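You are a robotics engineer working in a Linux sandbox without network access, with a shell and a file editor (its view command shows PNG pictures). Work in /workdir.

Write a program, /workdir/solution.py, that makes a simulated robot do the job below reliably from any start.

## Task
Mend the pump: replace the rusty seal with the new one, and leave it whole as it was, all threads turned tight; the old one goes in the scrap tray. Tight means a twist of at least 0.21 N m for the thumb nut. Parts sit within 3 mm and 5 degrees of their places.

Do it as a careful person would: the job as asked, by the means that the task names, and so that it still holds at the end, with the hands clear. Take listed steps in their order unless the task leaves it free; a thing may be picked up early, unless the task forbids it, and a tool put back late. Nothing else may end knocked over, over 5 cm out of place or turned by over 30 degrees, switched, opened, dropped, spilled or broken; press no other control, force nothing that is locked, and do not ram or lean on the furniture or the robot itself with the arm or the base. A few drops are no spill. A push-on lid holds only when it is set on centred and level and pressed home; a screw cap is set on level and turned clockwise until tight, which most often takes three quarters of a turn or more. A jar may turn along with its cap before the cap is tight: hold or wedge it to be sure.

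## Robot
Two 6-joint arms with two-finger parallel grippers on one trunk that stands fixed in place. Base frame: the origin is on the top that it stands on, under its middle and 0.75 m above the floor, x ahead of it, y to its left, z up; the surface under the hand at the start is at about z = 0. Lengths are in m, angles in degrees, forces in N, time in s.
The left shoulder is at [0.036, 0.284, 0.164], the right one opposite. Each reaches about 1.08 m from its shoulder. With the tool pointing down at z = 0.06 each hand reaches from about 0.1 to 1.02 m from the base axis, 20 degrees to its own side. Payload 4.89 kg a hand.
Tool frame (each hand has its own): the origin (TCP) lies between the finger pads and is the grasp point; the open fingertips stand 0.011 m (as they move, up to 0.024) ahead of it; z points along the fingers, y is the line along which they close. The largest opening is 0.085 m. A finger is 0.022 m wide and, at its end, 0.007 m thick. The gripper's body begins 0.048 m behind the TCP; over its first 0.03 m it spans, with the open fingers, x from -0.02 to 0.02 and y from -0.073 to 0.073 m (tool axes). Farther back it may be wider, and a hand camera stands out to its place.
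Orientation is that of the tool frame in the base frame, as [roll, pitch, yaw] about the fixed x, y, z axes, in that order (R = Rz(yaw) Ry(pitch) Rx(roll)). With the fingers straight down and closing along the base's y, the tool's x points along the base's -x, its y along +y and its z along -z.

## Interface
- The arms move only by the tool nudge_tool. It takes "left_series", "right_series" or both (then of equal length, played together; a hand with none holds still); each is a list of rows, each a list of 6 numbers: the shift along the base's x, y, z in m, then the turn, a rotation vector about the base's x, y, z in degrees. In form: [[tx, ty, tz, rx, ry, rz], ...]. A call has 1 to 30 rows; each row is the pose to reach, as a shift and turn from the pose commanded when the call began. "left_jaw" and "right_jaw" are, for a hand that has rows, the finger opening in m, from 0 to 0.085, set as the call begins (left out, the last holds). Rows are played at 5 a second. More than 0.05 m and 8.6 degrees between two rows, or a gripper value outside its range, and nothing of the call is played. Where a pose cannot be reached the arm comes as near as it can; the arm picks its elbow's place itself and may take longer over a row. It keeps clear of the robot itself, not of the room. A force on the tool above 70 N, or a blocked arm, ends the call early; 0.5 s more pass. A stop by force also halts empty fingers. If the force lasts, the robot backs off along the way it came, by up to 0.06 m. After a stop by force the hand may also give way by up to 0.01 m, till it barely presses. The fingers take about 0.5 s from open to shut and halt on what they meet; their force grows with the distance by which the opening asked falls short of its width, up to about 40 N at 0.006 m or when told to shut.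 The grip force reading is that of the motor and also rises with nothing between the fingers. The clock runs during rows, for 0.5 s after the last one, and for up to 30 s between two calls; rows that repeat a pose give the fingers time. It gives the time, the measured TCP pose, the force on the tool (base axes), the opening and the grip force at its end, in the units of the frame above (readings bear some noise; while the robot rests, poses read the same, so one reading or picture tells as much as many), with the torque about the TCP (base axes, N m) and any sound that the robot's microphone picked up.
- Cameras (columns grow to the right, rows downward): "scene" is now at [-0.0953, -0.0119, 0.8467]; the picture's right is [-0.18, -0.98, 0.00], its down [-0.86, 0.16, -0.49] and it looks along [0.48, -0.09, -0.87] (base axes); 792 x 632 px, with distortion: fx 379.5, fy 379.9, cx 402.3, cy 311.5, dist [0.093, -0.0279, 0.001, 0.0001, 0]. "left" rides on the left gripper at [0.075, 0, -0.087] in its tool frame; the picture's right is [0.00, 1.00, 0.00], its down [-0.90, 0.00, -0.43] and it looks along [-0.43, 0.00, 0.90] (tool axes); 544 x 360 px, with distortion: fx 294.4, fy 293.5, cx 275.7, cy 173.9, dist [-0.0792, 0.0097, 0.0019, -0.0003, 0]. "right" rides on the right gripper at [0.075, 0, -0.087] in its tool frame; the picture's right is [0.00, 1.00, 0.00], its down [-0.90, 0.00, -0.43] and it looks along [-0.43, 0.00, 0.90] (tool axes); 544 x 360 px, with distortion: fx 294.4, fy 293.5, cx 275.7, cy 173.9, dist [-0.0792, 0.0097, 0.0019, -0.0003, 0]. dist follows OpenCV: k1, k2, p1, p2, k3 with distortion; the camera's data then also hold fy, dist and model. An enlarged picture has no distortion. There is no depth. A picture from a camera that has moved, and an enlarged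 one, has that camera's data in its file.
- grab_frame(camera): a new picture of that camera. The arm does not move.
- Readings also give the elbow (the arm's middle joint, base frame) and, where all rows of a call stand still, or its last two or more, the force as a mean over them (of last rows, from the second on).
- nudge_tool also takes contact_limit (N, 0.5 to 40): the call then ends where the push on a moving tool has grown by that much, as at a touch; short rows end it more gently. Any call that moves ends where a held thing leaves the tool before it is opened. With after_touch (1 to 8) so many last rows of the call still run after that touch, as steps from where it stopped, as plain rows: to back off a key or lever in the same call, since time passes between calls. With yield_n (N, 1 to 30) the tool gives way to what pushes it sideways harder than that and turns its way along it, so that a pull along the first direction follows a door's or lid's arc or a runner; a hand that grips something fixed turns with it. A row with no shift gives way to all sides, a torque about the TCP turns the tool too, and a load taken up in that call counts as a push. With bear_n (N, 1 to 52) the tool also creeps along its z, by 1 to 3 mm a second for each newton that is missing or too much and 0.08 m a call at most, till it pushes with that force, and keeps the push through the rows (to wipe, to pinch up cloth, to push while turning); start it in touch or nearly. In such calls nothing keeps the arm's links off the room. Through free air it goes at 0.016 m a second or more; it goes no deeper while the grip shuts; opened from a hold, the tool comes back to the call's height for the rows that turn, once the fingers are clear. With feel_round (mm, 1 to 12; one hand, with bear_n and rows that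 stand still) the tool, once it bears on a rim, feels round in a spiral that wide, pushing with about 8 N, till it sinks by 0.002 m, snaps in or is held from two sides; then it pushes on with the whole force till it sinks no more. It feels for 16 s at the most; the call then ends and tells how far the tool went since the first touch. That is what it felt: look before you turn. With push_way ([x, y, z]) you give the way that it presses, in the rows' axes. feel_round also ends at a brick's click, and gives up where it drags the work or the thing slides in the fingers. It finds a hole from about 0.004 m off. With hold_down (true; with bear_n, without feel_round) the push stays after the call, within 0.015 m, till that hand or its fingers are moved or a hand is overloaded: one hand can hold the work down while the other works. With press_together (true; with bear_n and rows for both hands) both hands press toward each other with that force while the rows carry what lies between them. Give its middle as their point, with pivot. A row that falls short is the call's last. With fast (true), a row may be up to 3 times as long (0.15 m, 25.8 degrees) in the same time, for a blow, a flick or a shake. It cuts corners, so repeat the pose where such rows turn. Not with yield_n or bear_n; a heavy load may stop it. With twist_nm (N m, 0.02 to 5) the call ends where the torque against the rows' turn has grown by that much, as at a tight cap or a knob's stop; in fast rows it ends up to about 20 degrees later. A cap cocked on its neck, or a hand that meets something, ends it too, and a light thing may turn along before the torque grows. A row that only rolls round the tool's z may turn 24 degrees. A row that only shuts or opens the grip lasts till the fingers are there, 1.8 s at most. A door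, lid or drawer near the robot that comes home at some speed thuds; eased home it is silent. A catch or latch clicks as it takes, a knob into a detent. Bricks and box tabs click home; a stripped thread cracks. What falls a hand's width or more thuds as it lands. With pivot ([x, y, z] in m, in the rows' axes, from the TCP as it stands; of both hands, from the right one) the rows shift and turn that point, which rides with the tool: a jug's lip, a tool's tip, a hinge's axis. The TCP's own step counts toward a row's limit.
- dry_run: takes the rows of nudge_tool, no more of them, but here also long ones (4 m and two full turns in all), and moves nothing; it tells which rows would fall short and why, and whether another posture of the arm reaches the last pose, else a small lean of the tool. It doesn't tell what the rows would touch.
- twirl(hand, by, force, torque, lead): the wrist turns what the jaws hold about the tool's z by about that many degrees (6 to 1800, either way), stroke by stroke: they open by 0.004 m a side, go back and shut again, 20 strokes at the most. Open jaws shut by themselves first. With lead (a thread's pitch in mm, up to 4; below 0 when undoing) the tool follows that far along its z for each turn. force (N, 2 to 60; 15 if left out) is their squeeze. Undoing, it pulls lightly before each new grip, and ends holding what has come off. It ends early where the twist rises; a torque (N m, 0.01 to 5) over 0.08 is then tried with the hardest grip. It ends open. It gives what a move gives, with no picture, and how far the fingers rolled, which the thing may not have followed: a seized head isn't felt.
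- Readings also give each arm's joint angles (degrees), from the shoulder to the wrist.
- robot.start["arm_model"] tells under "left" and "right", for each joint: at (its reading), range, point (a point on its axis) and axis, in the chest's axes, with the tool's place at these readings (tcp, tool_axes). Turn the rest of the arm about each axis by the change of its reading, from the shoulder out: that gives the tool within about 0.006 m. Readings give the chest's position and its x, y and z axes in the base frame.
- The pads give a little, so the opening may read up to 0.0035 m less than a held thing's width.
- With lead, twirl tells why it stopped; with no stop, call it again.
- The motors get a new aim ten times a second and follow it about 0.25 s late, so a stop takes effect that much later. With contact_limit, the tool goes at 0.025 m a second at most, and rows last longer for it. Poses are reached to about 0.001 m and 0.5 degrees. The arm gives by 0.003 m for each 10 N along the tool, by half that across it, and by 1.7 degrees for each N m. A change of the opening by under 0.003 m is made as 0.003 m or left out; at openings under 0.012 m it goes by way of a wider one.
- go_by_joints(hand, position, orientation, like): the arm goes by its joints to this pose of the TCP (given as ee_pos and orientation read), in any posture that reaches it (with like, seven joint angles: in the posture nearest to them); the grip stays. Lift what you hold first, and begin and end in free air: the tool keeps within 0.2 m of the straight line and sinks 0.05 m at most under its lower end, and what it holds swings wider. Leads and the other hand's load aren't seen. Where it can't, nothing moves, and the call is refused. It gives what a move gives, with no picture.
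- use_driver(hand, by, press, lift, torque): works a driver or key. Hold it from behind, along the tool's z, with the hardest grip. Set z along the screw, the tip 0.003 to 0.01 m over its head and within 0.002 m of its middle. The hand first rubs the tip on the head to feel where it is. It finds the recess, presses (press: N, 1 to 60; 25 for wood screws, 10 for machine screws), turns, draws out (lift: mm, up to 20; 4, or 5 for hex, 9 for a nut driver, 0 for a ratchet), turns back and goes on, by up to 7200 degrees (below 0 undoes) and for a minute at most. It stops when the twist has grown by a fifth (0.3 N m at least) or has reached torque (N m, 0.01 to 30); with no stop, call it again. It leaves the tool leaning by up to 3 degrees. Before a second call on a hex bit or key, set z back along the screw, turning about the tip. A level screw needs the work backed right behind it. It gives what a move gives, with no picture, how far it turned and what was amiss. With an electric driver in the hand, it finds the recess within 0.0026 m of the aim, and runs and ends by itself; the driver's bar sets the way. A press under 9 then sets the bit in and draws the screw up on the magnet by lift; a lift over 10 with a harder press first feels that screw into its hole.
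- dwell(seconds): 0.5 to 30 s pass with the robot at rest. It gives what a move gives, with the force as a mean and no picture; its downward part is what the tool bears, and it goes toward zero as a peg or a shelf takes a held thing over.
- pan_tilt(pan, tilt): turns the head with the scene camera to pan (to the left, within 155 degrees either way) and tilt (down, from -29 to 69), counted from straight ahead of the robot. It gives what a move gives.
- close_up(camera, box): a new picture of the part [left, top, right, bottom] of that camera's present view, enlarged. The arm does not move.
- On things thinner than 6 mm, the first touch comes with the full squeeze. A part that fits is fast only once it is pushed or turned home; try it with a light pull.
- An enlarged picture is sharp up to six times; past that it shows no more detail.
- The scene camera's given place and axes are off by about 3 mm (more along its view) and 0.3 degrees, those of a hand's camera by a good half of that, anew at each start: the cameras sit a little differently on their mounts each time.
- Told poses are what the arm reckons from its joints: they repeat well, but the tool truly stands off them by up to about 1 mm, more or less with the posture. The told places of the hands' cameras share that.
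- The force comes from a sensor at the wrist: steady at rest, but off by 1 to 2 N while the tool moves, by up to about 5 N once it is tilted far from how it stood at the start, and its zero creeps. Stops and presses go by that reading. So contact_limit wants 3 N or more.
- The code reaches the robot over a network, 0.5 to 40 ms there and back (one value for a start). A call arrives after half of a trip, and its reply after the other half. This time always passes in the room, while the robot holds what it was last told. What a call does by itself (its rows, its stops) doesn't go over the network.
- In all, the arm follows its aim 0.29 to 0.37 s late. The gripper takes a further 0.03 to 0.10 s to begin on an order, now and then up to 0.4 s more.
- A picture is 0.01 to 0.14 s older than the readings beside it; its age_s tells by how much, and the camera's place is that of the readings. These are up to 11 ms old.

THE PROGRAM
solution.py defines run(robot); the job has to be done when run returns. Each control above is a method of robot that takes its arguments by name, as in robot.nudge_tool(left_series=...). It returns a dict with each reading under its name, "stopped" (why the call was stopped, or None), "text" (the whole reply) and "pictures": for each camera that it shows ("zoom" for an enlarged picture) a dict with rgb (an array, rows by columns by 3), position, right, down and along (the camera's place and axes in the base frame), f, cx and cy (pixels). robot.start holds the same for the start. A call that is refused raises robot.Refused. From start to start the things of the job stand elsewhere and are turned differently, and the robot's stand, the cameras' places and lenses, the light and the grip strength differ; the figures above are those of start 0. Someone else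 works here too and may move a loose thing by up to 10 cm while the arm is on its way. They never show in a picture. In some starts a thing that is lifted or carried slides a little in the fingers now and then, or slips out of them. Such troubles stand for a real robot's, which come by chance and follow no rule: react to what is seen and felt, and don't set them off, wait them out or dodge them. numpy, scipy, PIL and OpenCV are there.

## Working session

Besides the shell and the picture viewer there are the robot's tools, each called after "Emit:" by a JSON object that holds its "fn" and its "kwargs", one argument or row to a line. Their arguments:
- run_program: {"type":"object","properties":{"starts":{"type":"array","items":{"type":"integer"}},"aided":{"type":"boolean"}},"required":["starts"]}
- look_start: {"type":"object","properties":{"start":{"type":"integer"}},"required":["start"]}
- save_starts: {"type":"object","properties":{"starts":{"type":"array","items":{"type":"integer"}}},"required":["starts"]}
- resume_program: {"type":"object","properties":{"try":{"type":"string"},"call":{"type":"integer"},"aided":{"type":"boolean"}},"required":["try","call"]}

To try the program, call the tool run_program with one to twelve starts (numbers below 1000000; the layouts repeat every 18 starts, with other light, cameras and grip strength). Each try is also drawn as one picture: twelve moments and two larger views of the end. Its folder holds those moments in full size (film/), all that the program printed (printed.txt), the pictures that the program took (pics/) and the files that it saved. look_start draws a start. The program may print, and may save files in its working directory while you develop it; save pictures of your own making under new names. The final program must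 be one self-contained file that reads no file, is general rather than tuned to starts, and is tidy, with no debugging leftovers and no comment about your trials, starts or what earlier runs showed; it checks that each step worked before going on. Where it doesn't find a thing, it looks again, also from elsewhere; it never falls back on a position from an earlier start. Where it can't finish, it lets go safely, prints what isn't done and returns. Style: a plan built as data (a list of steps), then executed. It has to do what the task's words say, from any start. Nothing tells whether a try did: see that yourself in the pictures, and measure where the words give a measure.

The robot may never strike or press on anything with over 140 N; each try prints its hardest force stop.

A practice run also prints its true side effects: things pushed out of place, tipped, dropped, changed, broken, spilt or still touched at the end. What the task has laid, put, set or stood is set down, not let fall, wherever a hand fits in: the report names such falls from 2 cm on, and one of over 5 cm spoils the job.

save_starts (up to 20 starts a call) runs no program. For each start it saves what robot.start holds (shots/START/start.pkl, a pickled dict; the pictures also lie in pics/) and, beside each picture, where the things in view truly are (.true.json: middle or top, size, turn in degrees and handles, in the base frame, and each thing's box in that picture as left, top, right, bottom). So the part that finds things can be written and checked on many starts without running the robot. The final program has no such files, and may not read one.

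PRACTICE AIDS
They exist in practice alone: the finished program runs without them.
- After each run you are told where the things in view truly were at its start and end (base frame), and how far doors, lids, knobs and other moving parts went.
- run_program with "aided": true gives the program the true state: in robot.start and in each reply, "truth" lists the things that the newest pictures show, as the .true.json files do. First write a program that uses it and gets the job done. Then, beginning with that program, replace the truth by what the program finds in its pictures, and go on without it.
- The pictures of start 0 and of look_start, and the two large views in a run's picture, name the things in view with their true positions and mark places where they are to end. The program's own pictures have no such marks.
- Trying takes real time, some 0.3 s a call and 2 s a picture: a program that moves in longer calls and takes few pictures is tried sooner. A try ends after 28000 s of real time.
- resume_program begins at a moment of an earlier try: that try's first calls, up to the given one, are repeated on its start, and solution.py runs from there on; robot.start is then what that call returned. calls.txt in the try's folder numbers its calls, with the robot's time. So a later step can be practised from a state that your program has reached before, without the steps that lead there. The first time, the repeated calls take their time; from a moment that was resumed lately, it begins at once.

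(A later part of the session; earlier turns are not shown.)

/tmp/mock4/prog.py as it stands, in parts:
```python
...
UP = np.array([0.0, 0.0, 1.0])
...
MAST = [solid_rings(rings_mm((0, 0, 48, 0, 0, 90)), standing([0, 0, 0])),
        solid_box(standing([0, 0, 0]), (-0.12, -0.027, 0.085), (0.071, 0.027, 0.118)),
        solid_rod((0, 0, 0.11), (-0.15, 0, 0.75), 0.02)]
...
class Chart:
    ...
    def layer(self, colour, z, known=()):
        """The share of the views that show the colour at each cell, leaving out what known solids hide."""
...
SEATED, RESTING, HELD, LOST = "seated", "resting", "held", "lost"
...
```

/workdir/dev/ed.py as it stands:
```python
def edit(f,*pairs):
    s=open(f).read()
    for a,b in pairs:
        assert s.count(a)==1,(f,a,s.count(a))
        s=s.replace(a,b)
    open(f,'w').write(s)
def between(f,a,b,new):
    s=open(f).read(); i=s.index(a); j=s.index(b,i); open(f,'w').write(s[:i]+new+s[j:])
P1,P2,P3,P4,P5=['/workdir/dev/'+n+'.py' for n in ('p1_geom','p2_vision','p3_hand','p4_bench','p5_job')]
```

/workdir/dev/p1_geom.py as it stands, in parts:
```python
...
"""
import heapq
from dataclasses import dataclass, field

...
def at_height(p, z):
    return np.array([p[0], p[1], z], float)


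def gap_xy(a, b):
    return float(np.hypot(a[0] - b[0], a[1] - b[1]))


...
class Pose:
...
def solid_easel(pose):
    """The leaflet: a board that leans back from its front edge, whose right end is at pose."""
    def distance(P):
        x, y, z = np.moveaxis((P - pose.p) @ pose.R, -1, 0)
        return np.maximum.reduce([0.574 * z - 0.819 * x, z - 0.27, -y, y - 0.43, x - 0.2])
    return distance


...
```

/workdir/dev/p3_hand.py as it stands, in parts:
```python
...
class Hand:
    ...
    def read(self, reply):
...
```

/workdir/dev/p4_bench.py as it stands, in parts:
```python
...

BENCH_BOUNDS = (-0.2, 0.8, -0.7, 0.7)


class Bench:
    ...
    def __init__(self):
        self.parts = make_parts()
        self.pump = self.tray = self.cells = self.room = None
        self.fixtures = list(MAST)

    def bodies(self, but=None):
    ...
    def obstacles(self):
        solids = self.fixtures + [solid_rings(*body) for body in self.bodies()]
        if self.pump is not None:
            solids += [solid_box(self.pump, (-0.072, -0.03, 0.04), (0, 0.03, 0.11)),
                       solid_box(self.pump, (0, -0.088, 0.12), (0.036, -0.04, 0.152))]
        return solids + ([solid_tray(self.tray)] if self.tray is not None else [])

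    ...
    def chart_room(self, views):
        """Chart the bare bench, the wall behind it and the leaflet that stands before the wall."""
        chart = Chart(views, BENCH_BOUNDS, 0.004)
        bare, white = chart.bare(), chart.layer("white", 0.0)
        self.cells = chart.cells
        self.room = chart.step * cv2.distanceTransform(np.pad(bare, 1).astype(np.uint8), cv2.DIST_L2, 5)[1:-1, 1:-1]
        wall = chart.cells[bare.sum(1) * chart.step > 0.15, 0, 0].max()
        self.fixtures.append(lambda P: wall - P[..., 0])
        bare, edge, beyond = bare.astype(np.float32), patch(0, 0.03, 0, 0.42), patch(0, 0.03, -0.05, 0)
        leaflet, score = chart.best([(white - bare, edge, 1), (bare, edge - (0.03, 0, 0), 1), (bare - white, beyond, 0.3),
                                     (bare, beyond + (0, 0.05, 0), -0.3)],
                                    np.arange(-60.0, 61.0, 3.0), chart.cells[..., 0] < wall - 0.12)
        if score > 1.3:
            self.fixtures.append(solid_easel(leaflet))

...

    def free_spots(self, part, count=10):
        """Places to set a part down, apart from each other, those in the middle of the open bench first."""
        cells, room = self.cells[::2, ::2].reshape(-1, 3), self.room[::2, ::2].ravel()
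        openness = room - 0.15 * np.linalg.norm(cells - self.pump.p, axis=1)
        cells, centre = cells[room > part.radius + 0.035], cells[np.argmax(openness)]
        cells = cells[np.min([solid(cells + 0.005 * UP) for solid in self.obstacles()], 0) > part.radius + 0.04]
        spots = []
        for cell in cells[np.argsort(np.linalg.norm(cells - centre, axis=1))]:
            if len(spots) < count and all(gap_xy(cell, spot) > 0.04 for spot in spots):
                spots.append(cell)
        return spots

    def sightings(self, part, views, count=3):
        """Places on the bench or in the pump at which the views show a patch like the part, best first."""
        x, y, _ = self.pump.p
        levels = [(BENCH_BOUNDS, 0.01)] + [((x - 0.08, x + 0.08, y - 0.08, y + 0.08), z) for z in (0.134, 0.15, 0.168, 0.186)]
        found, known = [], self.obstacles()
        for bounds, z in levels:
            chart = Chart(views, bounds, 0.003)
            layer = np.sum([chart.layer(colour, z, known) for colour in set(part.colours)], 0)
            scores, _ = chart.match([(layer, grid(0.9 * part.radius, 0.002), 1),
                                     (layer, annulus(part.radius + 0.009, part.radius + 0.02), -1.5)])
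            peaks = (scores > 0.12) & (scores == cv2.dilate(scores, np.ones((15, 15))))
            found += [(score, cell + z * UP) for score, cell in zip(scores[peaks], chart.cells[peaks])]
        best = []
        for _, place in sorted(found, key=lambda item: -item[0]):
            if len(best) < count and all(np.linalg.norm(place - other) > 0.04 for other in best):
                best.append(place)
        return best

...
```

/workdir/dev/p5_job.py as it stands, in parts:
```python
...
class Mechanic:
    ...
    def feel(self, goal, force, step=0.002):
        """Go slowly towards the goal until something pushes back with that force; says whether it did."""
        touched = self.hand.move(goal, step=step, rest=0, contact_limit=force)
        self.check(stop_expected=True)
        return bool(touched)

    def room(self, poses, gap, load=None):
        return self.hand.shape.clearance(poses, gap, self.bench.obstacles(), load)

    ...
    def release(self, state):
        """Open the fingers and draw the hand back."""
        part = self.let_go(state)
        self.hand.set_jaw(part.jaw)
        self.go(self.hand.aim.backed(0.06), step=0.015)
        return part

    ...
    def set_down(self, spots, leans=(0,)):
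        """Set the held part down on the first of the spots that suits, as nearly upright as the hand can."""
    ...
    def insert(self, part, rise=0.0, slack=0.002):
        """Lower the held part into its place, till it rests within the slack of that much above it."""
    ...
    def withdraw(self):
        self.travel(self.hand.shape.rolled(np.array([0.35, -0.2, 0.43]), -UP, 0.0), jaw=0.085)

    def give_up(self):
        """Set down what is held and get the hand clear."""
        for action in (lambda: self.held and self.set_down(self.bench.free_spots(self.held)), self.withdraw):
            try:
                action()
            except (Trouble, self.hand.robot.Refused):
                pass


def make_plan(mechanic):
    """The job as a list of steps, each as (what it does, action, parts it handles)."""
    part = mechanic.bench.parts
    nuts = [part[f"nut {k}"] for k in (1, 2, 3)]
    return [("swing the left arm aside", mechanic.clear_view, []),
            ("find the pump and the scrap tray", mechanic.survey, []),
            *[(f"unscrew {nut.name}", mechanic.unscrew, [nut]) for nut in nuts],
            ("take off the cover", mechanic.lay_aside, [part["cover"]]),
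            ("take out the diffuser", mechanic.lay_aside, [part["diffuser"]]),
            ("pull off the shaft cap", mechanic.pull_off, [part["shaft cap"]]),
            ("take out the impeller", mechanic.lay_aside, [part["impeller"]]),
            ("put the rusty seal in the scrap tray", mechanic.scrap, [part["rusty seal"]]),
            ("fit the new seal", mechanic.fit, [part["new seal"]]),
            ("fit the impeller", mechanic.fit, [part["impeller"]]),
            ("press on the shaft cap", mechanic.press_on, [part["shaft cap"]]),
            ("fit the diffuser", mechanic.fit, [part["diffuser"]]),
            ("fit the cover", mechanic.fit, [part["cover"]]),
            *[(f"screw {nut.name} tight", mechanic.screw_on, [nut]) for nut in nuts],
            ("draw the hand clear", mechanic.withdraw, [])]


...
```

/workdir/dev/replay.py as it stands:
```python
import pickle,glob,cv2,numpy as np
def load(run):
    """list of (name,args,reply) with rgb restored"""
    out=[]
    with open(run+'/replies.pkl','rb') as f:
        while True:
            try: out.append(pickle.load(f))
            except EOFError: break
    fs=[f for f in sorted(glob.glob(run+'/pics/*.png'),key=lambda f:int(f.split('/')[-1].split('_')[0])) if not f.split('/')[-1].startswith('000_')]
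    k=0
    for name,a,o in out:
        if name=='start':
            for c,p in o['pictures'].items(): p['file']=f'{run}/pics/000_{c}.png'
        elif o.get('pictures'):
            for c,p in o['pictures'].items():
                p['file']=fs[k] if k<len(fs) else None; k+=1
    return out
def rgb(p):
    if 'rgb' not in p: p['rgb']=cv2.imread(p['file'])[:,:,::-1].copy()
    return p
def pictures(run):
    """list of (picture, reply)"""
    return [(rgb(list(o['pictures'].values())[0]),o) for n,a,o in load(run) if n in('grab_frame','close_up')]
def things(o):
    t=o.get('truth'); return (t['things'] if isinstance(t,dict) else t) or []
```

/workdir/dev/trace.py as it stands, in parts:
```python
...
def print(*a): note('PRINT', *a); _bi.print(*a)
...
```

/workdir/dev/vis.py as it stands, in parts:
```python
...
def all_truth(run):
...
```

```bash
cd /workdir; ls runs/009_start18 runs/009_start18/pics; cat dev/mont.py; cat dev/t5.py; python3 - <<'E'
import sys; sys.path.insert(0,'dev')
from vis import *
for r in sorted(glob.glob('runs/009*')):
    T=all_truth(r); print(r[-2:],T.get('spares box'))
E
```

```text
runs/009_start18:
calls.txt
film
film.png
log.txt
pics
printed.txt
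replies.pkl
solution.py

runs/009_start18/pics:
000_left.json
000_left.png
000_right.json
000_right.png
000_scene.json
000_scene.png
004_right.json
004_right.png
006_right.json
006_right.png
008_right.json
008_right.png
011_right.json
011_right.png
014_zoom.json
014_zoom.png
018_zoom.json
018_zoom.png
021_zoom.json
021_zoom.png
025_zoom.json
025_zoom.png
028_zoom.json
028_zoom.png
032_zoom.json
032_zoom.png
038_zoom.json
038_zoom.png
045_zoom.json
045_zoom.png
052_right.json
052_right.png
057_right.json
057_right.png
059_zoom.json
059_zoom.png
061_zoom.json
061_zoom.png
064_zoom.json
064_zoom.png
066_zoom.json
066_zoom.png
068_zoom.json
068_zoom.png
072_zoom.json
072_zoom.png
077_zoom.json
077_zoom.png
082_right.json
082_right.png
084_zoom.json
084_zoom.png
086_zoom.json
086_zoom.png
088_zoom.json
088_zoom.png
091_zoom.json
091_zoom.png
093_zoom.json
093_zoom.png
097_zoom.json
097_zoom.png
101_zoom.json
101_zoom.png
106_right.json
106_right.png
108_zoom.json
108_zoom.png
111_zoom.json
111_zoom.png
113_zoom.json
113_zoom.png
115_zoom.json
115_zoom.png
118_zoom.json
118_zoom.png
121_zoom.json
121_zoom.png
126_zoom.json
126_zoom.png
131_right.json
131_right.png
133_zoom.json
133_zoom.png
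135_zoom.json
135_zoom.png
137_zoom.json
137_zoom.png
139_zoom.json
139_zoom.png
142_zoom.json
142_zoom.png
145_zoom.json
145_zoom.png
150_zoom.json
150_zoom.png
import sys,cv2,numpy as np
def mont(fs,cols,out='v/a.png',w=None):
    ims=[]
    for f in fs:
        im=cv2.imread(f) if isinstance(f,str) else f
        if w: im=cv2.resize(im,(w,int(w*im.shape[0]/im.shape[1])),interpolation=cv2.INTER_AREA)
        if isinstance(f,str): cv2.putText(im,f.split('/')[-1][:-4],(5,15),0,0.5,(255,255,255),1)
        ims.append(im)
    H=max(i.shape[0] for i in ims); W=max(i.shape[1] for i in ims)
    ims=[np.pad(i,((0,H-i.shape[0]),(0,W-i.shape[1]),(0,0))) for i in ims]
    while len(ims)%cols: ims.append(np.zeros_like(ims[0]))
    cv2.imwrite(out,np.vstack([np.hstack(ims[i:i+cols]) for i in range(0,len(ims),cols)]))
if __name__=='__main__': mont(sys.argv[2:],int(sys.argv[1]))
exec(open('dev/vis.py').read())
import time
STUDS=0.062*heading(np.array([0.,120,240]))
ims=[]
for r in sorted(glob.glob('runs/009_*')):
    vs=views_of(r)[:4]; T=all_truth(r)
    t0=time.time()
    ch=Chart(vs,(-0.16,0.8,-0.64,0.64),0.004)
    nuts=np.concatenate([s+grid(0.012,0.003) for s in STUDS])
    pump,sp=ch.best([(ch.layer('teal',0.161),annulus(0.028,0.05),1),(ch.layer('brass',0.198),annulus(0.011,0.016),1),(ch.layer('brass',0.177),nuts,1),(ch.layer('brass',0.14),patch(0.005,0.03,-0.085,-0.06),0.7)],np.arange(0,360,6.))
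    c=np.array(T['pump cover']['centre'])-[0.009,0,0]
    t1=time.time()
    known=[solid_rings(rings_mm((0,0,90,0,0,200)),pump)]
    br=ch.layer('brass',0.015,known)
    rim=patch(-0.08,0.08,-0.07,0.07).reshape(-1,3); rim=rim[(np.abs(rim[:,:2])>(0.068,0.058)).any(1)]
    tray,st=ch.best([(br,patch(-0.057,0.057,-0.047,0.047),1),(br,rim,-1)],np.arange(0,180,6.))
    bare=ch.bare(); wh=ch.layer('white',0)
    rows=np.nonzero(bare.sum(1)*0.004>0.15)[0]; wall=ch.cells[rows.max(),0,0]
    b=bare.astype(np.float32)
    lf,sl=ch.best([(wh,patch(0,0.03,0,0.42),1),(b,patch(-0.03,0,0,0.42),1),(b,patch(0,0.03,0,0.42),-1),(wh,patch(0,0.03,-0.05,0),-0.3),(b,patch(0,0.03,-0.05,0),0.3),(b,patch(0,0.03,0,0.05),-0.3)],np.arange(-45,46,3.),ch.cells[...,0]<wall-0.12)
    L=T.get('leaflet',dict(centre=[0,0,0],yaw=0)); lt=standing(at_height(L['centre'],0),L['yaw']+90)*standing([-0.0965,-0.21,0])
    known=MAST+[solid_rings(rings_mm((0,0,55,0,0,165)),pump),solid_easel(lf)]
    bl=ch.layer('blue',0.01,known)
    seal,ss=ch.best([(bl,grid(0.013,0.002),1),(bl,annulus(0.022,0.032),-1)])
    e=lambda a,b:((a[:2]-np.array(b[:2]))*1000).round(0)
    print(r[-7:],'pump',e(pump.p,c),round(pump.yaw),round(sp,2),'tray',e(tray.p,T['scrap tray']['centre']),round(wrap(tray.yaw-T['scrap tray']['yaw'],180)),round(st,2),'leaf',e(lf.p,lt.p),round(lf.yaw-lt.yaw),round(sl,2),'seal',e(seal.p,T['new seal']['centre']),round(ss,2),'wall',round(wall-c[0],3),round(t1-t0,1),round(time.time()-t0,1))
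    ims.append((np.dstack([b*0.6+bl,b*0.6+wh*0.4,b*0.3+br*0.7+wh*0.4])[::-1,::-1]*255).clip(0,255).astype(np.uint8))
mont(ims,4,'v/a.png',w=400)
18 {'name': 'spares box', 'centre': [0.505, -0.34, 0.035], 'size': [0.17, 0.1, 0.07], 'yaw': -96.0, 'tilt': 0, 'foot_top_z': [0.0, 0.07]}
19 {'name': 'spares box', 'centre': [0.555, -0.39, 0.035], 'size': [0.17, 0.1, 0.07], 'yaw': -96.0, 'tilt': 0, 'foot_top_z': [0.0, 0.07]}
20 {'name': 'spares box', 'centre': [0.555, -0.34, 0.035], 'size': [0.17, 0.1, 0.07], 'yaw': -96.0, 'tilt': 0, 'foot_top_z': [0.0, 0.07]}
21 {'name': 'spares box', 'centre': [0.555, -0.29, 0.035], 'size': [0.17, 0.1, 0.07], 'yaw': -96.0, 'tilt': 0, 'foot_top_z': [0.0, 0.07]}
22 {'name': 'spares box', 'centre': [0.555, -0.34, 0.035], 'size': [0.17, 0.1, 0.07], 'yaw': -96.0, 'tilt': 0, 'foot_top_z': [0.0, 0.07]}
23 {'name': 'spares box', 'centre': [0.555, -0.34, 0.035], 'size': [0.17, 0.1, 0.07], 'yaw': -96.0, 'tilt': 0, 'foot_top_z': [0.0, 0.07]}
25 {'name': 'spares box', 'centre': [0.555, -0.34, 0.035], 'size': [0.17, 0.1, 0.07], 'yaw': -96.0, 'tilt': 0, 'foot_top_z': [0.0, 0.07]}
29 {'name': 'spares box', 'centre': [0.505, -0.39, 0.035], 'size': [0.17, 0.1, 0.07], 'yaw': -96.0, 'tilt': 0, 'foot_top_z': [0.0, 0.07]}
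30 {'name': 'spares box', 'centre': [0.555, -0.34, 0.035], 'size': [0.17, 0.1, 0.07], 'yaw': -96.0, 'tilt': 0, 'foot_top_z': [0.0, 0.07]}
32 {'name': 'spares box', 'centre': [0.505, -0.44, 0.035], 'size': [0.17, 0.1, 0.07], 'yaw': -96.0, 'tilt': 0, 'foot_top_z': [0.0, 0.07]}
33 {'name': 'spares box', 'centre': [0.555, -0.29, 0.035], 'size': [0.17, 0.1, 0.07], 'yaw': -96.0, 'tilt': 0, 'foot_top_z': [0.0, 0.07]}
34 {'name': 'spares box', 'centre': [0.555, -0.39, 0.035], 'size': [0.17, 0.1, 0.07], 'yaw': -96.0, 'tilt': 0, 'foot_top_z': [0.0, 0.07]}
```

```bash
cd /workdir; mkdir -p v; python3 dev/mont.py 2 runs/009_start21/pics/00[468]_right.png runs/009_start21/pics/011_right.png; cp v/a.png v/b.png; python3 dev/t5.py >/dev/null
```

```text
[ WARN:0@0.020] global loadsave.cpp:275 findDecoder imread_('runs/009_start21/pics/011_right.png'): can't open/read file: check file path/integrity
Traceback (most recent call last):
  File "/workdir/dev/mont.py", line 13, in <module>
    if __name__=='__main__': mont(sys.argv[2:],int(sys.argv[1]))
                             ~~~~^^^^^^^^^^^^^^^^^^^^^^^^^^^^^^^
  File "/workdir/dev/mont.py", line 9, in mont
    H=max(i.shape[0] for i in ims); W=max(i.shape[1] for i in ims)
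  File "/workdir/dev/mont.py", line 9, in <genexpr>
    H=max(i.shape[0] for i in ims); W=max(i.shape[1] for i in ims)
          ^^^^^^^
AttributeError: 'NoneType' object has no attribute 'shape'
```

View /workdir/v/b.png

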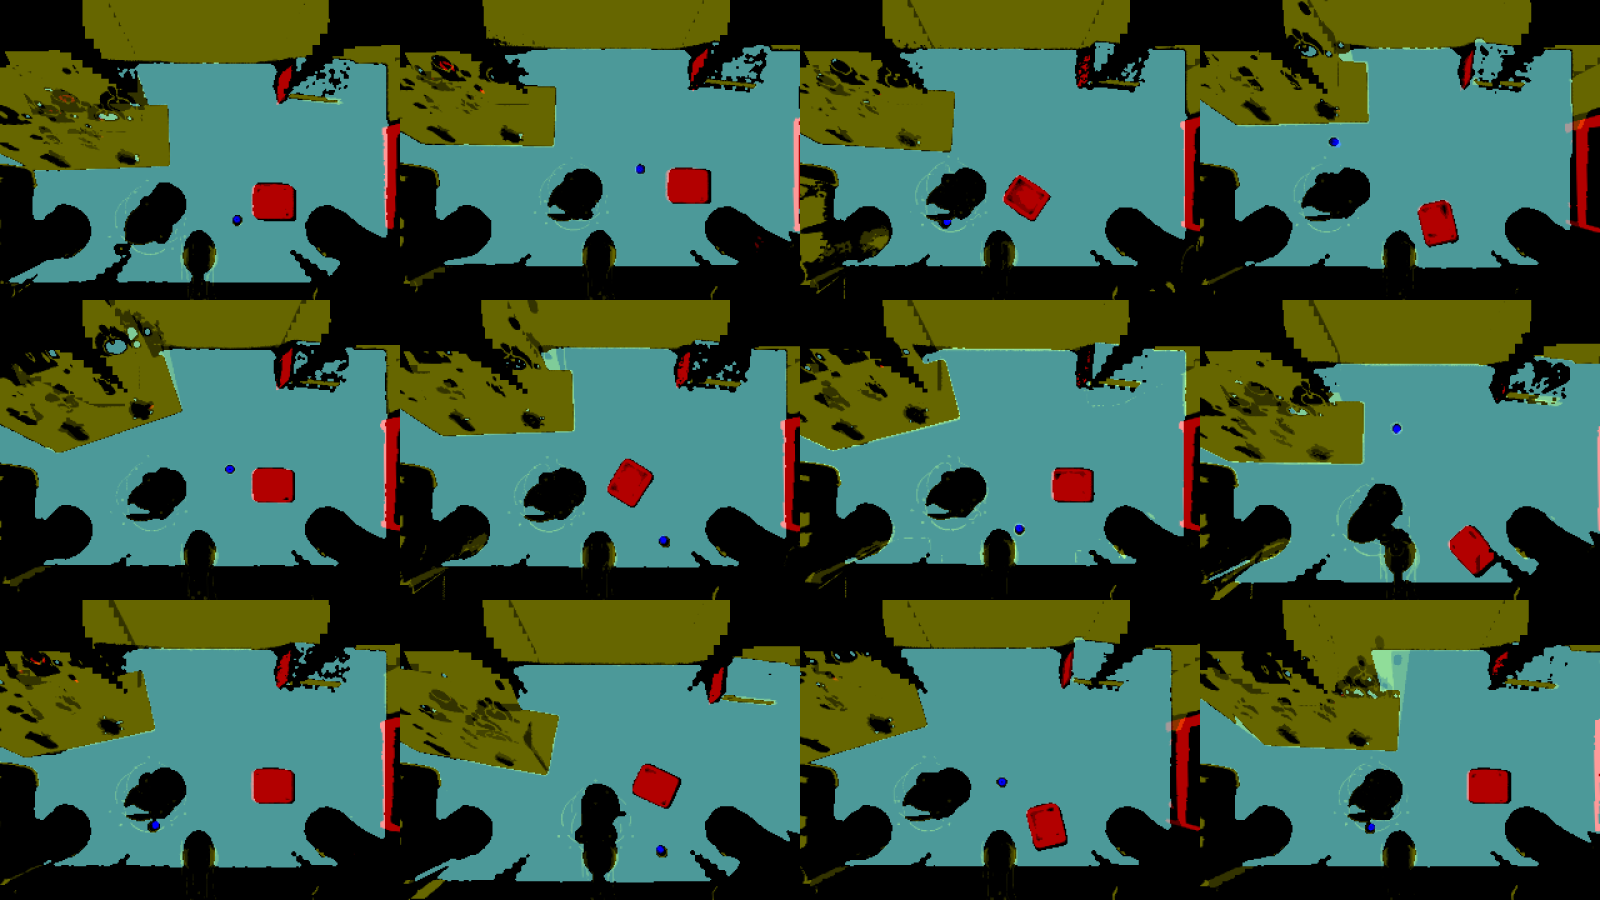

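View /workdir/v/a.png

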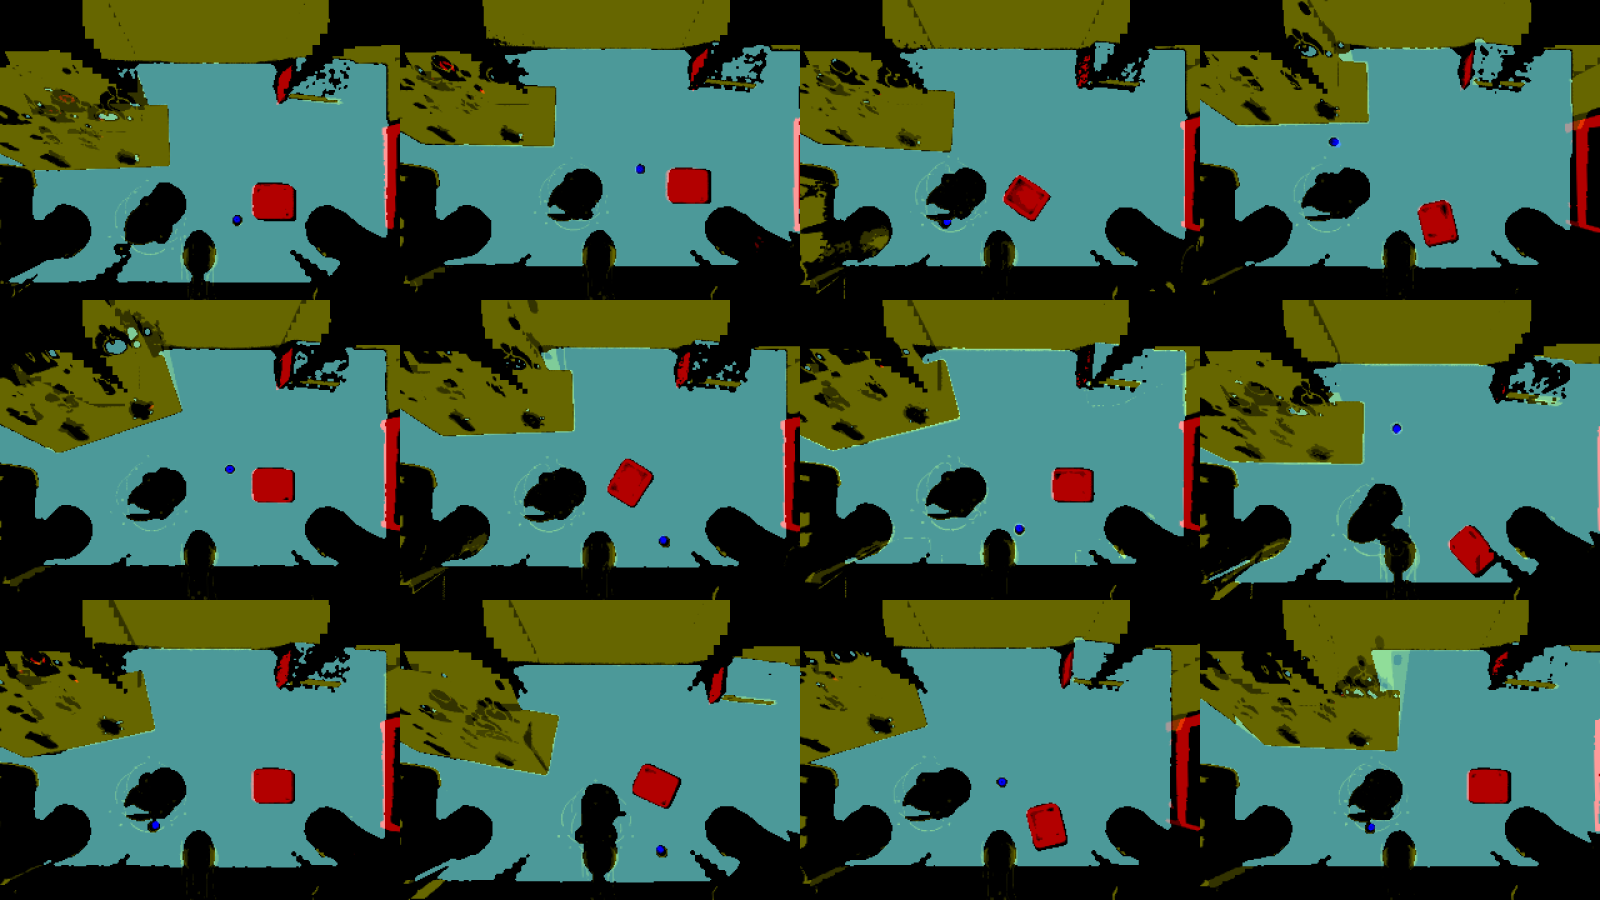

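```bash
cd /workdir; python3 - <<'E'
exec(open('dev/ed.py').read())
between(P4,'    def free_spots','    def sightings','''    def free_spots(self, part, count=16):
        """Places to set a part down, apart from each other, the handiest first."""
        cells = self.cells[::2, ::2][self.room[::2, ::2] > part.radius + 0.03]
        cells = cells[np.min([solid(cells + 0.005 * UP) for solid in self.obstacles()], 0) > part.radius + 0.04]
        spots = []
        for cell in cells[np.argsort(np.linalg.norm(cells - HANDY, axis=1))]:
            if len(spots) < count and all(gap_xy(cell, spot) > 0.04 for spot in spots):
                spots.append(cell)
        return spots

''')
edit(P4,('BENCH_BOUNDS = (-0.2, 0.8, -0.7, 0.7)\n','BENCH_BOUNDS = (-0.2, 0.8, -0.7, 0.7)\nHANDY = np.array([0.37, -0.1, 0.0])     # around here the right hand moves most freely\n'),
 ('np.sum([chart.layer(colour, z, known) for colour in set(part.colours)], 0)','sum(chart.layer(colour, z, known) * (0.35 if colour == "dark" else 1) for colour in set(part.colours))'),
 ('        self.fixtures.append(lambda P: wall - P[..., 0])\n','        self.backdrop = [lambda P: wall - P[..., 0]]\n'),
 ('self.fixtures.append(solid_easel(leaflet))','self.backdrop.append(solid_easel(leaflet))'),
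 ('        self.fixtures = list(MAST)\n','        self.fixtures, self.backdrop = list(MAST), []\n'),
 ('solids = self.fixtures + [','solids = self.fixtures + self.backdrop + ['))
between(P5,'    def give_up','def make_plan','''    def lower(self):
        """Set the held part down on whatever is under the hand."""
        self.feel(Pose(at_height(self.hand.aim.p, 0.0), self.hand.aim.R), 4, step=0.005)
        self.release(LOST)

    def give_up(self):
        """Set down what is held and get the hand clear."""
        for action in (lambda: self.held and self.set_down(self.bench.free_spots(self.held)),
                       lambda: self.held and self.lower(),
                       lambda: self.held or self.withdraw()):
            with contextlib.suppress(Trouble, self.hand.robot.Refused):
                action()


''')
edit(P1,('import heapq\n','import contextlib\nimport heapq\n'))
E
time python3 dev/mock.py 4; grep -E "STEP|PRINT|MOCK" /tmp/mock4/log.txt
```

```text
The pump is mended.
sim 967 s, real 20 s, 140 pictures unused {}
rusty seal [15.0, -330.0, -121.0] False | new seal [0.1, 0.0, 0.0] False | impeller [-0.0, -0.0, 0.0] False | shaft cap [0.0, -0.0, 0.0] True | diffuser [-0.1, -0.0, 0.0] False | cover [-0.1, 0.1, 0.0] False | nut 1 [-0.1, 0.0, 0.0] True | nut 2 [-0.0, 0.0, 0.0] True | nut 3 [-0.0, 0.0, 0.0] True
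STEP swing the left arm aside
STEP find the pump and the scrap tray
STEP unscrew nut 1
STEP unscrew nut 2
STEP unscrew nut 3
STEP take off the cover
STEP take out the diffuser
STEP pull off the shaft cap
STEP take out the impeller
STEP put the rusty seal in the scrap tray
STEP fit the new seal
STEP fit the impeller
STEP press on the shaft cap
STEP fit the diffuser
STEP fit the cover
STEP screw nut 1 tight
STEP screw nut 2 tight
STEP screw nut 3 tight
STEP draw the hand clear
PRINT The pump is mended.
real	0m20.727s
user	0m20.706s
sys	0m0.253s
```

```bash
cd /workdir; export OMP_NUM_THREADS=1; for l in 0 2 3 5 11 14 16; do echo $l; done | xargs -P2 -I{} sh -c 'python3 dev/mock.py {} > /tmp/m{}.out 2>&1'; for l in 0 2 3 5 11 14 16; do echo "== $l"; cut -c1-250 /tmp/m$l.out; grep MOCK /tmp/mock$l/log.txt; done
```

```text
== 0
The pump is mended.
sim 969 s, real 21 s, 140 pictures unused {}
rusty seal [24.0, -334.0, -121.0] False | new seal [0.1, 0.1, 0.0] False | impeller [-0.1, 0.1, 0.0] False | shaft cap [0.0, -0.0, 0.0] True | diffuser [-0.1, 0.0, 0.0] False | cover [-0.1, -0.0, 0.0] False | nut 1 [0.0, 0.0, 0.0] True | nut 2 [-0.1,
== 2
The pump is mended.
sim 961 s, real 21 s, 140 pictures unused {}
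rusty seal [-25.0, -186.0, -121.0] False | new seal [0.0, -0.0, 0.0] False | impeller [-0.0, -0.0, 0.0] False | shaft cap [0.0, 0.0, 0.0] True | diffuser [-0.0, 0.0, 0.0] False | cover [-0.1, 0.0, 0.0] False | nut 1 [-0.0, -0.0, 0.0] True | nut 2 [-0
== 3
unscrew nut 1: the nut 1 is not where it was
unscrew nut 2: the nut 2 is not where it was
unscrew nut 3: the nut 3 is not where it was
screw nut 1 tight: the nut 1 is not where it was
screw nut 1 tight: the nut 1 is not where it was
screw nut 1 tight: the nut 1 is not where it was
screw nut 1 tight: the nut 1 is not where it was
screw nut 1 tight: the nut 1 is not where it was
screw nut 1 tight: the nut 1 is not where it was
Not done: screw nut 1 tight; screw nut 2 tight; screw nut 3 tight; draw the hand clear.
sim 1305 s, real 80 s, 269 pictures unused {}
rusty seal [-133.0, -300.0, -121.0] False | new seal [-0.0, 0.0, 0.0] False | impeller [-0.0, 0.1, 0.0] False | shaft cap [0.0, -0.0, 0.0] True | diffuser [-0.0, -0.0, 0.0] False | cover [-0.0, 0.1, 0.0] False | nut 1 [0.0, 0.0, 0.0] True | nut 2 [0.
== 5
The pump is mended.
sim 963 s, real 21 s, 140 pictures unused {}
rusty seal [-5.0, -210.0, -121.0] False | new seal [0.1, 0.0, 0.0] False | impeller [-0.0, -0.0, 0.0] False | shaft cap [-0.0, -0.1, 0.0] True | diffuser [-0.0, -0.1, 0.0] False | cover [-0.1, 0.1, 0.0] False | nut 1 [-0.1, 0.0, 0.0] True | nut 2 [-0
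== 11
The pump is mended.
sim 966 s, real 20 s, 140 pictures unused {}
rusty seal [-148.7, -268.5, -121.0] False | new seal [0.1, 0.1, 0.0] False | impeller [-0.1, -0.0, 0.0] False | shaft cap [0.0, 0.0, 0.0] True | diffuser [-0.1, -0.0, 0.0] False | cover [-0.1, 0.0, 0.0] False | nut 1 [-0.1, 0.0, 0.0] True | nut 2 [-0
== 14
The pump is mended.
sim 962 s, real 20 s, 140 pictures unused {}
rusty seal [17.0, -190.0, -121.0] False | new seal [-0.0, -0.0, 0.0] False | impeller [-0.0, -0.0, 0.0] False | shaft cap [-0.0, -0.0, 0.0] True | diffuser [-0.1, -0.0, 0.0] False | cover [-0.1, -0.0, 0.0] False | nut 1 [0.0, -0.0, 0.0] True | nut 2 
== 16
The pump is mended.
sim 961 s, real 19 s, 140 pictures unused {}
rusty seal [7.0, -312.0, -121.0] False | new seal [-0.0, 0.0, 0.0] False | impeller [0.0, 0.0, 0.0] False | shaft cap [-0.1, -0.0, 0.0] True | diffuser [-0.1, -0.0, 0.0] False | cover [-0.0, 0.0, 0.0] False | nut 1 [0.0, 0.0, 0.0] True | nut 2 [-0.0,
```

```bash
cd /workdir; grep -vE "^  #.* r nudge" /tmp/mock3/log.txt | head -50 | cut -c1-220; echo; grep -E "confirm|STEP|grip|pump" /tmp/mock4/log.txt | cut -c1-200 | head -60
```

```text
STEP swing the left arm aside
  #1 t=4(0s) l nudge n=21 {} | p [0.2, 0.9, 0.45] o [-180.0, 0.0, -150.7] F [-0.1, 0.4, -0.1] T [-0.06, -0.01, 0.0] gap 0.0853 0.0 q6 9.9
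STEP find the pump and the scrap tray
  #6 picture 1 grab_frame {'camera': 'right'}
  #10 picture 2 grab_frame {'camera': 'right'}
  #14 picture 3 grab_frame {'camera': 'right'}
  #18 picture 4 grab_frame {'camera': 'right'}
   tray True ([58.0, -154.0, 0.0], 8.0)
   pump [196.6, 151.1] yaw -6.14 share 0.48 n 2067 views 4 
  #23 picture 5 close_up {'camera': 'right', 'box': [136, 44, 416, 229]}
  #27 picture 6 close_up {'camera': 'right', 'box': [136, 44, 416, 229]}
  #31 picture 7 close_up {'camera': 'right', 'box': [136, 44, 416, 229]}
  #36 picture 8 close_up {'camera': 'right', 'box': [78, 47, 473, 308]}
  #40 picture 9 close_up {'camera': 'right', 'box': [78, 47, 473, 308]}
  #44 picture 10 close_up {'camera': 'right', 'box': [78, 47, 473, 308]}
   pump [195.0, 150.0] yaw -5.19 share 0.56 n 6505 views 10 mount [2.0, -2.5, 0.3] [-0.05 -0.05 -0.01]
   sightings new seal [[344.5, 207.5, 10.0], [62.5, -14.5, 10.0], [374.5, 690.5, 10.0]]
   confirm new seal True [344.0, 207.8, 0.0] tilt 0.0 yaw -0.0 share 0.81 n 323 col 0.63 TRUE [0.344, 0.208, 0.006] tilt 0 yaw 0
STEP unscrew nut 1
  #51 picture 11 close_up {'camera': 'right', 'box': [194, 92, 357, 200]}
   confirm nut 1 False [256.1, 147.1, 161.0] tilt 0.0 yaw -5.2 share 0.22 n 95 col 0.97 TRUE [0.257, 0.15, 0.1688] tilt 0 yaw 0
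PRINT unscrew nut 1: the nut 1 is not where it was
STEP unscrew nut 1
  #58 picture 12 grab_frame {'camera': 'right'}
  #62 picture 13 grab_frame {'camera': 'right'}
  #66 picture 14 grab_frame {'camera': 'right'}
  #70 picture 15 grab_frame {'camera': 'right'}
   sightings nut 1 [[215.5, 83.5, 168.0], [167.5, 200.5, 186.0], [257.5, 149.5, 186.0]]
   chose [177.9, 83.5, 271.4] yaw 180 lean 20 dry 30
  #77 picture 16 close_up {'camera': 'right', 'box': [183, 89, 368, 211]}
   chose [234.3, 50.9, 271.4] yaw -60 lean 20 dry 33
  #82 picture 17 close_up {'camera': 'right', 'box': [183, 89, 368, 211]}
   chose [246.3, 105.1, 271.4] yaw 35 lean 20 dry 36
  #87 picture 18 close_up {'camera': 'right', 'box': [183, 89, 368, 211]}
   confirm nut 1 False [210.0, 81.6, 142.2] tilt 36.8 yaw 4.9 share 0.10 n 327 col 0.99 TRUE [0.164, 0.0963, 0.1688] tilt 0 yaw 0
   chose [129.9, 200.5, 289.4] yaw 180 lean 20 dry 39
  #94 picture 19 close_up {'camera': 'right', 'box': [183, 89, 368, 211]}
   chose [186.3, 167.9, 289.4] yaw -60 lean 20 dry 42
  #99 picture 20 close_up {'camera': 'right', 'box': [183, 89, 368, 211]}
   chose [167.5, 200.5, 296.0] yaw 35 lean 0 dry 45
  #105 picture 21 close_up {'camera': 'right', 'box': [183, 89, 368, 211]}
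   confirm nut 1 True [163.9, 203.7, 161.0] tilt 0.2 yaw -0.7 share 0.92 n 240 col 0.98 TRUE [0.164, 0.2037, 0.1688] tilt 0 yaw 0
   chose [164.0, 203.7, 187.9] yaw 165 lean 0 dry 48
  #111 picture 22 close_up {'camera': 'right', 'box': [194, 92, 357, 200]}
   confirm nut 1 True [164.0, 203.7, 161.0] tilt 0.2 yaw -0.7 share 0.93 n 88 col 0.96 TRUE [0.164, 0.2037, 0.1688] tilt 0 yaw 0
  #113 picture 23 close_up {'camera': 'right', 'box': [194, 129, 357, 237]}
   confirm nut 1 True [164.0, 203.7, 161.0] tilt 0.2 yaw -0.7 share 0.93 n 87 col 0.96 TRUE [0.164, 0.2037, 0.1688] tilt 0 yaw 0
  #115 picture 24 close_up {'camera': 'right', 'box': [177, 160, 374, 290]}
   confirm nut 1 True [164.0, 203.7, 161.0] tilt 0.2 yaw -0.7 share 0.94 n 87 col 0.96 TRUE [0.164, 0.2037, 0.1688] tilt 0 yaw 0
  #117 picture 25 close_up {'camera': 'right', 'box': [177, 160, 374, 290]}

STEP swing the left arm aside
STEP find the pump and the scrap tray
   pump [193.8, 100.4] yaw 0.43 share 0.58 n 2349 views 4 
   pump [195.0, 100.0] yaw -0.00 share 0.68 n 6591 views 10 mount [-0.7, -0.2, 1.6] [ 0.07 -0.16  0.  ]
   confirm new seal True [258.0, -95.9, 0.0] tilt 0.0 yaw -0.0 share 0.93 n 633 col 0.55 TRUE [0.258, -0.096, 0.006] tilt 0 yaw 0
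STEP unscrew nut 1
   confirm nut 1 True [257.0, 100.0, 161.0] tilt 0.0 yaw -0.0 share 0.93 n 101 col 0.96 TRUE [0.257, 0.1, 0.1688] tilt 0 yaw 0
   confirm nut 1 True [257.0, 100.0, 161.0] tilt 0.0 yaw -0.0 share 0.91 n 100 col 0.95 TRUE [0.257, 0.1, 0.1688] tilt 0 yaw 0
   confirm nut 1 True [257.0, 100.0, 161.0] tilt 0.0 yaw -0.0 share 0.95 n 95 col 0.96 TRUE [0.257, 0.1, 0.1688] tilt 0 yaw 0
   grip nut 1 [0.1, 0.0, 26.9] tilt 180.0 steady 0.95 slid 0.95 n 100 slid at [0.4, 0.0, 26.6] world [370.0, -98.0, 50.0] TRUE [0.37, -0.098, 0.0579] tilt 0 yaw 113
   confirm nut 1 True [370.0, -98.0, 0.0] tilt 0.0 yaw 136.7 share 0.97 n 105 col 0.97 TRUE [0.37, -0.098, 0.0079] tilt 0 yaw 113
   pump [195.0, 100.0] yaw 0.01 share 0.72 n 1427 views 2 
STEP unscrew nut 2
   confirm nut 2 True [164.0, 153.7, 161.0] tilt 0.0 yaw 0.0 share 0.93 n 100 col 0.95 TRUE [0.164, 0.1537, 0.1688] tilt 0 yaw 0
   confirm nut 2 True [164.0, 153.7, 161.0] tilt 0.0 yaw 0.0 share 0.92 n 100 col 0.96 TRUE [0.164, 0.1537, 0.1688] tilt 0 yaw 0
   confirm nut 2 True [164.0, 153.7, 161.0] tilt 0.0 yaw 0.0 share 0.94 n 96 col 0.95 TRUE [0.164, 0.1537, 0.1688] tilt 0 yaw 0
   grip nut 2 [0.1, -0.0, 26.9] tilt 179.9 steady 0.93 slid 0.95 n 99 slid at [0.3, -0.1, 26.6] world [322.0, -146.0, 50.0] TRUE [0.322, -0.146, 0.0579] tilt 0 yaw 102
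   confirm nut 2 True [322.0, -146.0, 0.0] tilt 0.0 yaw 125.6 share 0.99 n 104 col 0.96 TRUE [0.322, -0.146, 0.0079] tilt 0 yaw 102
   pump [195.0, 100.0] yaw 0.01 share 0.71 n 1594 views 2 
STEP unscrew nut 3
   confirm nut 3 True [164.0, 46.3, 161.0] tilt 0.0 yaw 0.0 share 0.95 n 100 col 0.96 TRUE [0.164, 0.0463, 0.1688] tilt 0 yaw 0
   confirm nut 3 True [164.0, 46.3, 161.0] tilt 0.0 yaw 0.0 share 0.93 n 100 col 0.96 TRUE [0.164, 0.0463, 0.1688] tilt 0 yaw 0
   confirm nut 3 True [164.0, 46.3, 161.0] tilt 0.0 yaw 0.0 share 0.96 n 95 col 0.97 TRUE [0.164, 0.0463, 0.1688] tilt 0 yaw 0
   grip nut 3 [0.1, -0.0, 26.9] tilt 179.9 steady 0.94 slid 0.95 n 100 slid at [0.3, -0.0, 26.6] world [394.0, -162.1, 50.0] TRUE [0.394, -0.1621, 0.0579] tilt 0 yaw 107
   confirm nut 3 True [394.0, -162.1, 0.0] tilt 0.0 yaw 130.9 share 0.98 n 105 col 0.97 TRUE [0.394, -0.1621, 0.0079] tilt 0 yaw 107
   pump [195.0, 100.0] yaw 0.00 share 0.70 n 1765 views 2 
STEP take off the cover
   confirm cover True [195.0, 100.0, 154.0] tilt 0.0 yaw -0.0 share 0.74 n 679 col 0.95 TRUE [0.195, 0.1, 0.176] tilt 0 yaw 0
   confirm cover True [195.0, 100.0, 154.0] tilt 0.0 yaw -0.0 share 0.75 n 640 col 0.96 TRUE [0.195, 0.1, 0.176] tilt 0 yaw 0
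   confirm cover True [195.0, 100.0, 154.0] tilt 0.0 yaw 0.0 share 0.77 n 596 col 0.94 TRUE [0.195, 0.1, 0.176] tilt 0 yaw 0
   confirm cover True [195.0, 99.9, 154.0] tilt 0.0 yaw 0.0 share 0.78 n 575 col 0.95 TRUE [0.195, 0.1, 0.176] tilt 0 yaw 0
   grip cover [0.0, 0.0, 52.1] tilt 180.0 steady 0.86 slid 0.85 n 629 slid at [0.0, 0.0, 52.1] world [490.0, -58.0, 50.1] TRUE [0.49, -0.058, 0.072] tilt 0 yaw 0
   confirm cover True [490.0, -58.0, 0.0] tilt 0.0 yaw 0.0 share 0.83 n 728 col 0.92 TRUE [0.49, -0.058, 0.022] tilt 0 yaw 0
   pump [195.0, 100.0] yaw 0.00 share 0.69 n 1318 views 2 
STEP take out the diffuser
   confirm diffuser True [195.0, 100.0, 147.0] tilt 0.0 yaw 0.0 share 0.80 n 341 col 0.96 TRUE [0.195, 0.1, 0.1579] tilt 0 yaw 0
   confirm diffuser True [195.0, 100.0, 147.0] tilt 0.0 yaw 0.0 share 0.82 n 333 col 0.96 TRUE [0.195, 0.1, 0.1579] tilt 0 yaw 0
   confirm diffuser True [195.0, 100.0, 147.0] tilt 0.0 yaw 0.0 share 0.81 n 297 col 0.96 TRUE [0.195, 0.1, 0.1579] tilt 0 yaw 0
   confirm diffuser True [195.0, 100.0, 147.0] tilt 0.0 yaw 0.0 share 0.85 n 294 col 0.96 TRUE [0.195, 0.1, 0.1579] tilt 0 yaw 0
   grip diffuser [0.0, -0.0, 32.2] tilt 180.0 steady 0.86 slid 0.86 n 310 slid at [-0.0, -0.0, 32.3] world [362.0, -2.1, 49.9] TRUE [0.362, -0.0021, 0.0609] tilt 0 yaw 0
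   confirm diffuser True [362.0, -2.0, 0.0] tilt 0.0 yaw -0.0 share 0.83 n 350 col 0.97 TRUE [0.362, -0.002, 0.0109] tilt 0 yaw 0
   pump [195.0, 100.0] yaw -0.00 share 0.73 n 1665 views 2 
STEP pull off the shaft cap
   confirm shaft cap True [195.0, 100.0, 157.0] tilt 0.0 yaw -0.0 share 0.96 n 69 col 0.95 TRUE [0.195, 0.1, 0.1639] tilt 0 yaw 0
   confirm shaft cap True [195.0, 100.0, 157.0] tilt 0.0 yaw -0.0 share 0.97 n 69 col 0.95 TRUE [0.195, 0.1, 0.1639] tilt 0 yaw 0
   confirm shaft cap True [195.0, 100.0, 157.0] tilt 0.0 yaw -0.0 share 0.97 n 69 col 0.96 TRUE [0.195, 0.1, 0.1639] tilt 0 yaw 0
   confirm shaft cap True [195.0, 100.0, 157.0] tilt 0.0 yaw -0.0 share 0.92 n 69 col 0.98 TRUE [0.195, 0.1, 0.1639] tilt 0 yaw 0
   grip shaft cap [0.0, 0.0, 26.5] tilt 180.0 steady 0.93 slid 0.94 n 69 slid at [0.4, 0.0, 25.9] world [346.0, -210.0, 50.0] TRUE [0.346, -0.21, 0.0569] tilt 0 yaw 0
   confirm shaft cap True [346.0, -210.0, 0.0] tilt 0.0 yaw -0.0 share 0.96 n 69 col 0.93 TRUE [0.346, -0.21, 0.0069] tilt 0 yaw 0
   pump [195.0, 100.0] yaw -0.00 share 0.73 n 1737 views 2 
STEP take out the impeller
   confirm impeller True [195.0, 100.0, 137.0] tilt 0.0 yaw -0.0 share 0.78 n 262 col 0.93 TRUE [0.195, 0.1, 0.1468] tilt 0 yaw 0
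   confirm impeller True [195.0, 100.0, 137.0] tilt 0.0 yaw -0.0 share 0.74 n 249 col 0.91 TRUE [0.195, 0.1, 0.1468] tilt 0 yaw 0
   confirm impeller True [195.0, 100.0, 137.0] tilt 0.0 yaw -0.0 share 0.74 n 204 col 0.87 TRUE [0.195, 0.1, 0.1468] tilt 0 yaw 0
   confirm impeller True [195.0, 100.0, 137.0] tilt 0.0 yaw -0.0 share 0.78 n 202 col 0.87 TRUE [0.195, 0.1, 0.1468] tilt 0 yaw 0
   grip impeller [-0.0, 0.0, 34.2] tilt 179.9 steady 0.87 slid 0.87 n 226 slid at [-0.0, 0.0, 34.2] world [474.0, -201.9, 50.0] TRUE [0.474, -0.2019, 0.0598] tilt 0 yaw 0
   confirm impeller True [474.0, -202.0, 0.0] tilt 0.0 yaw -0.0 share 0.85 n 271 col 0.98 TRUE [0.474, -0.202, 0.0098] tilt 0 yaw 0
   pump [195.0, 100.0] yaw 0.00 share 0.74 n 1892 views 2 
STEP put the rusty seal in the scrap tray
   confirm rusty seal True [195.0, 100.0, 125.0] tilt 0.0 yaw 0.0 share 0.83 n 137 col 0.81 TRUE [0.195, 0.1, 0.131] tilt 0 yaw 0
```

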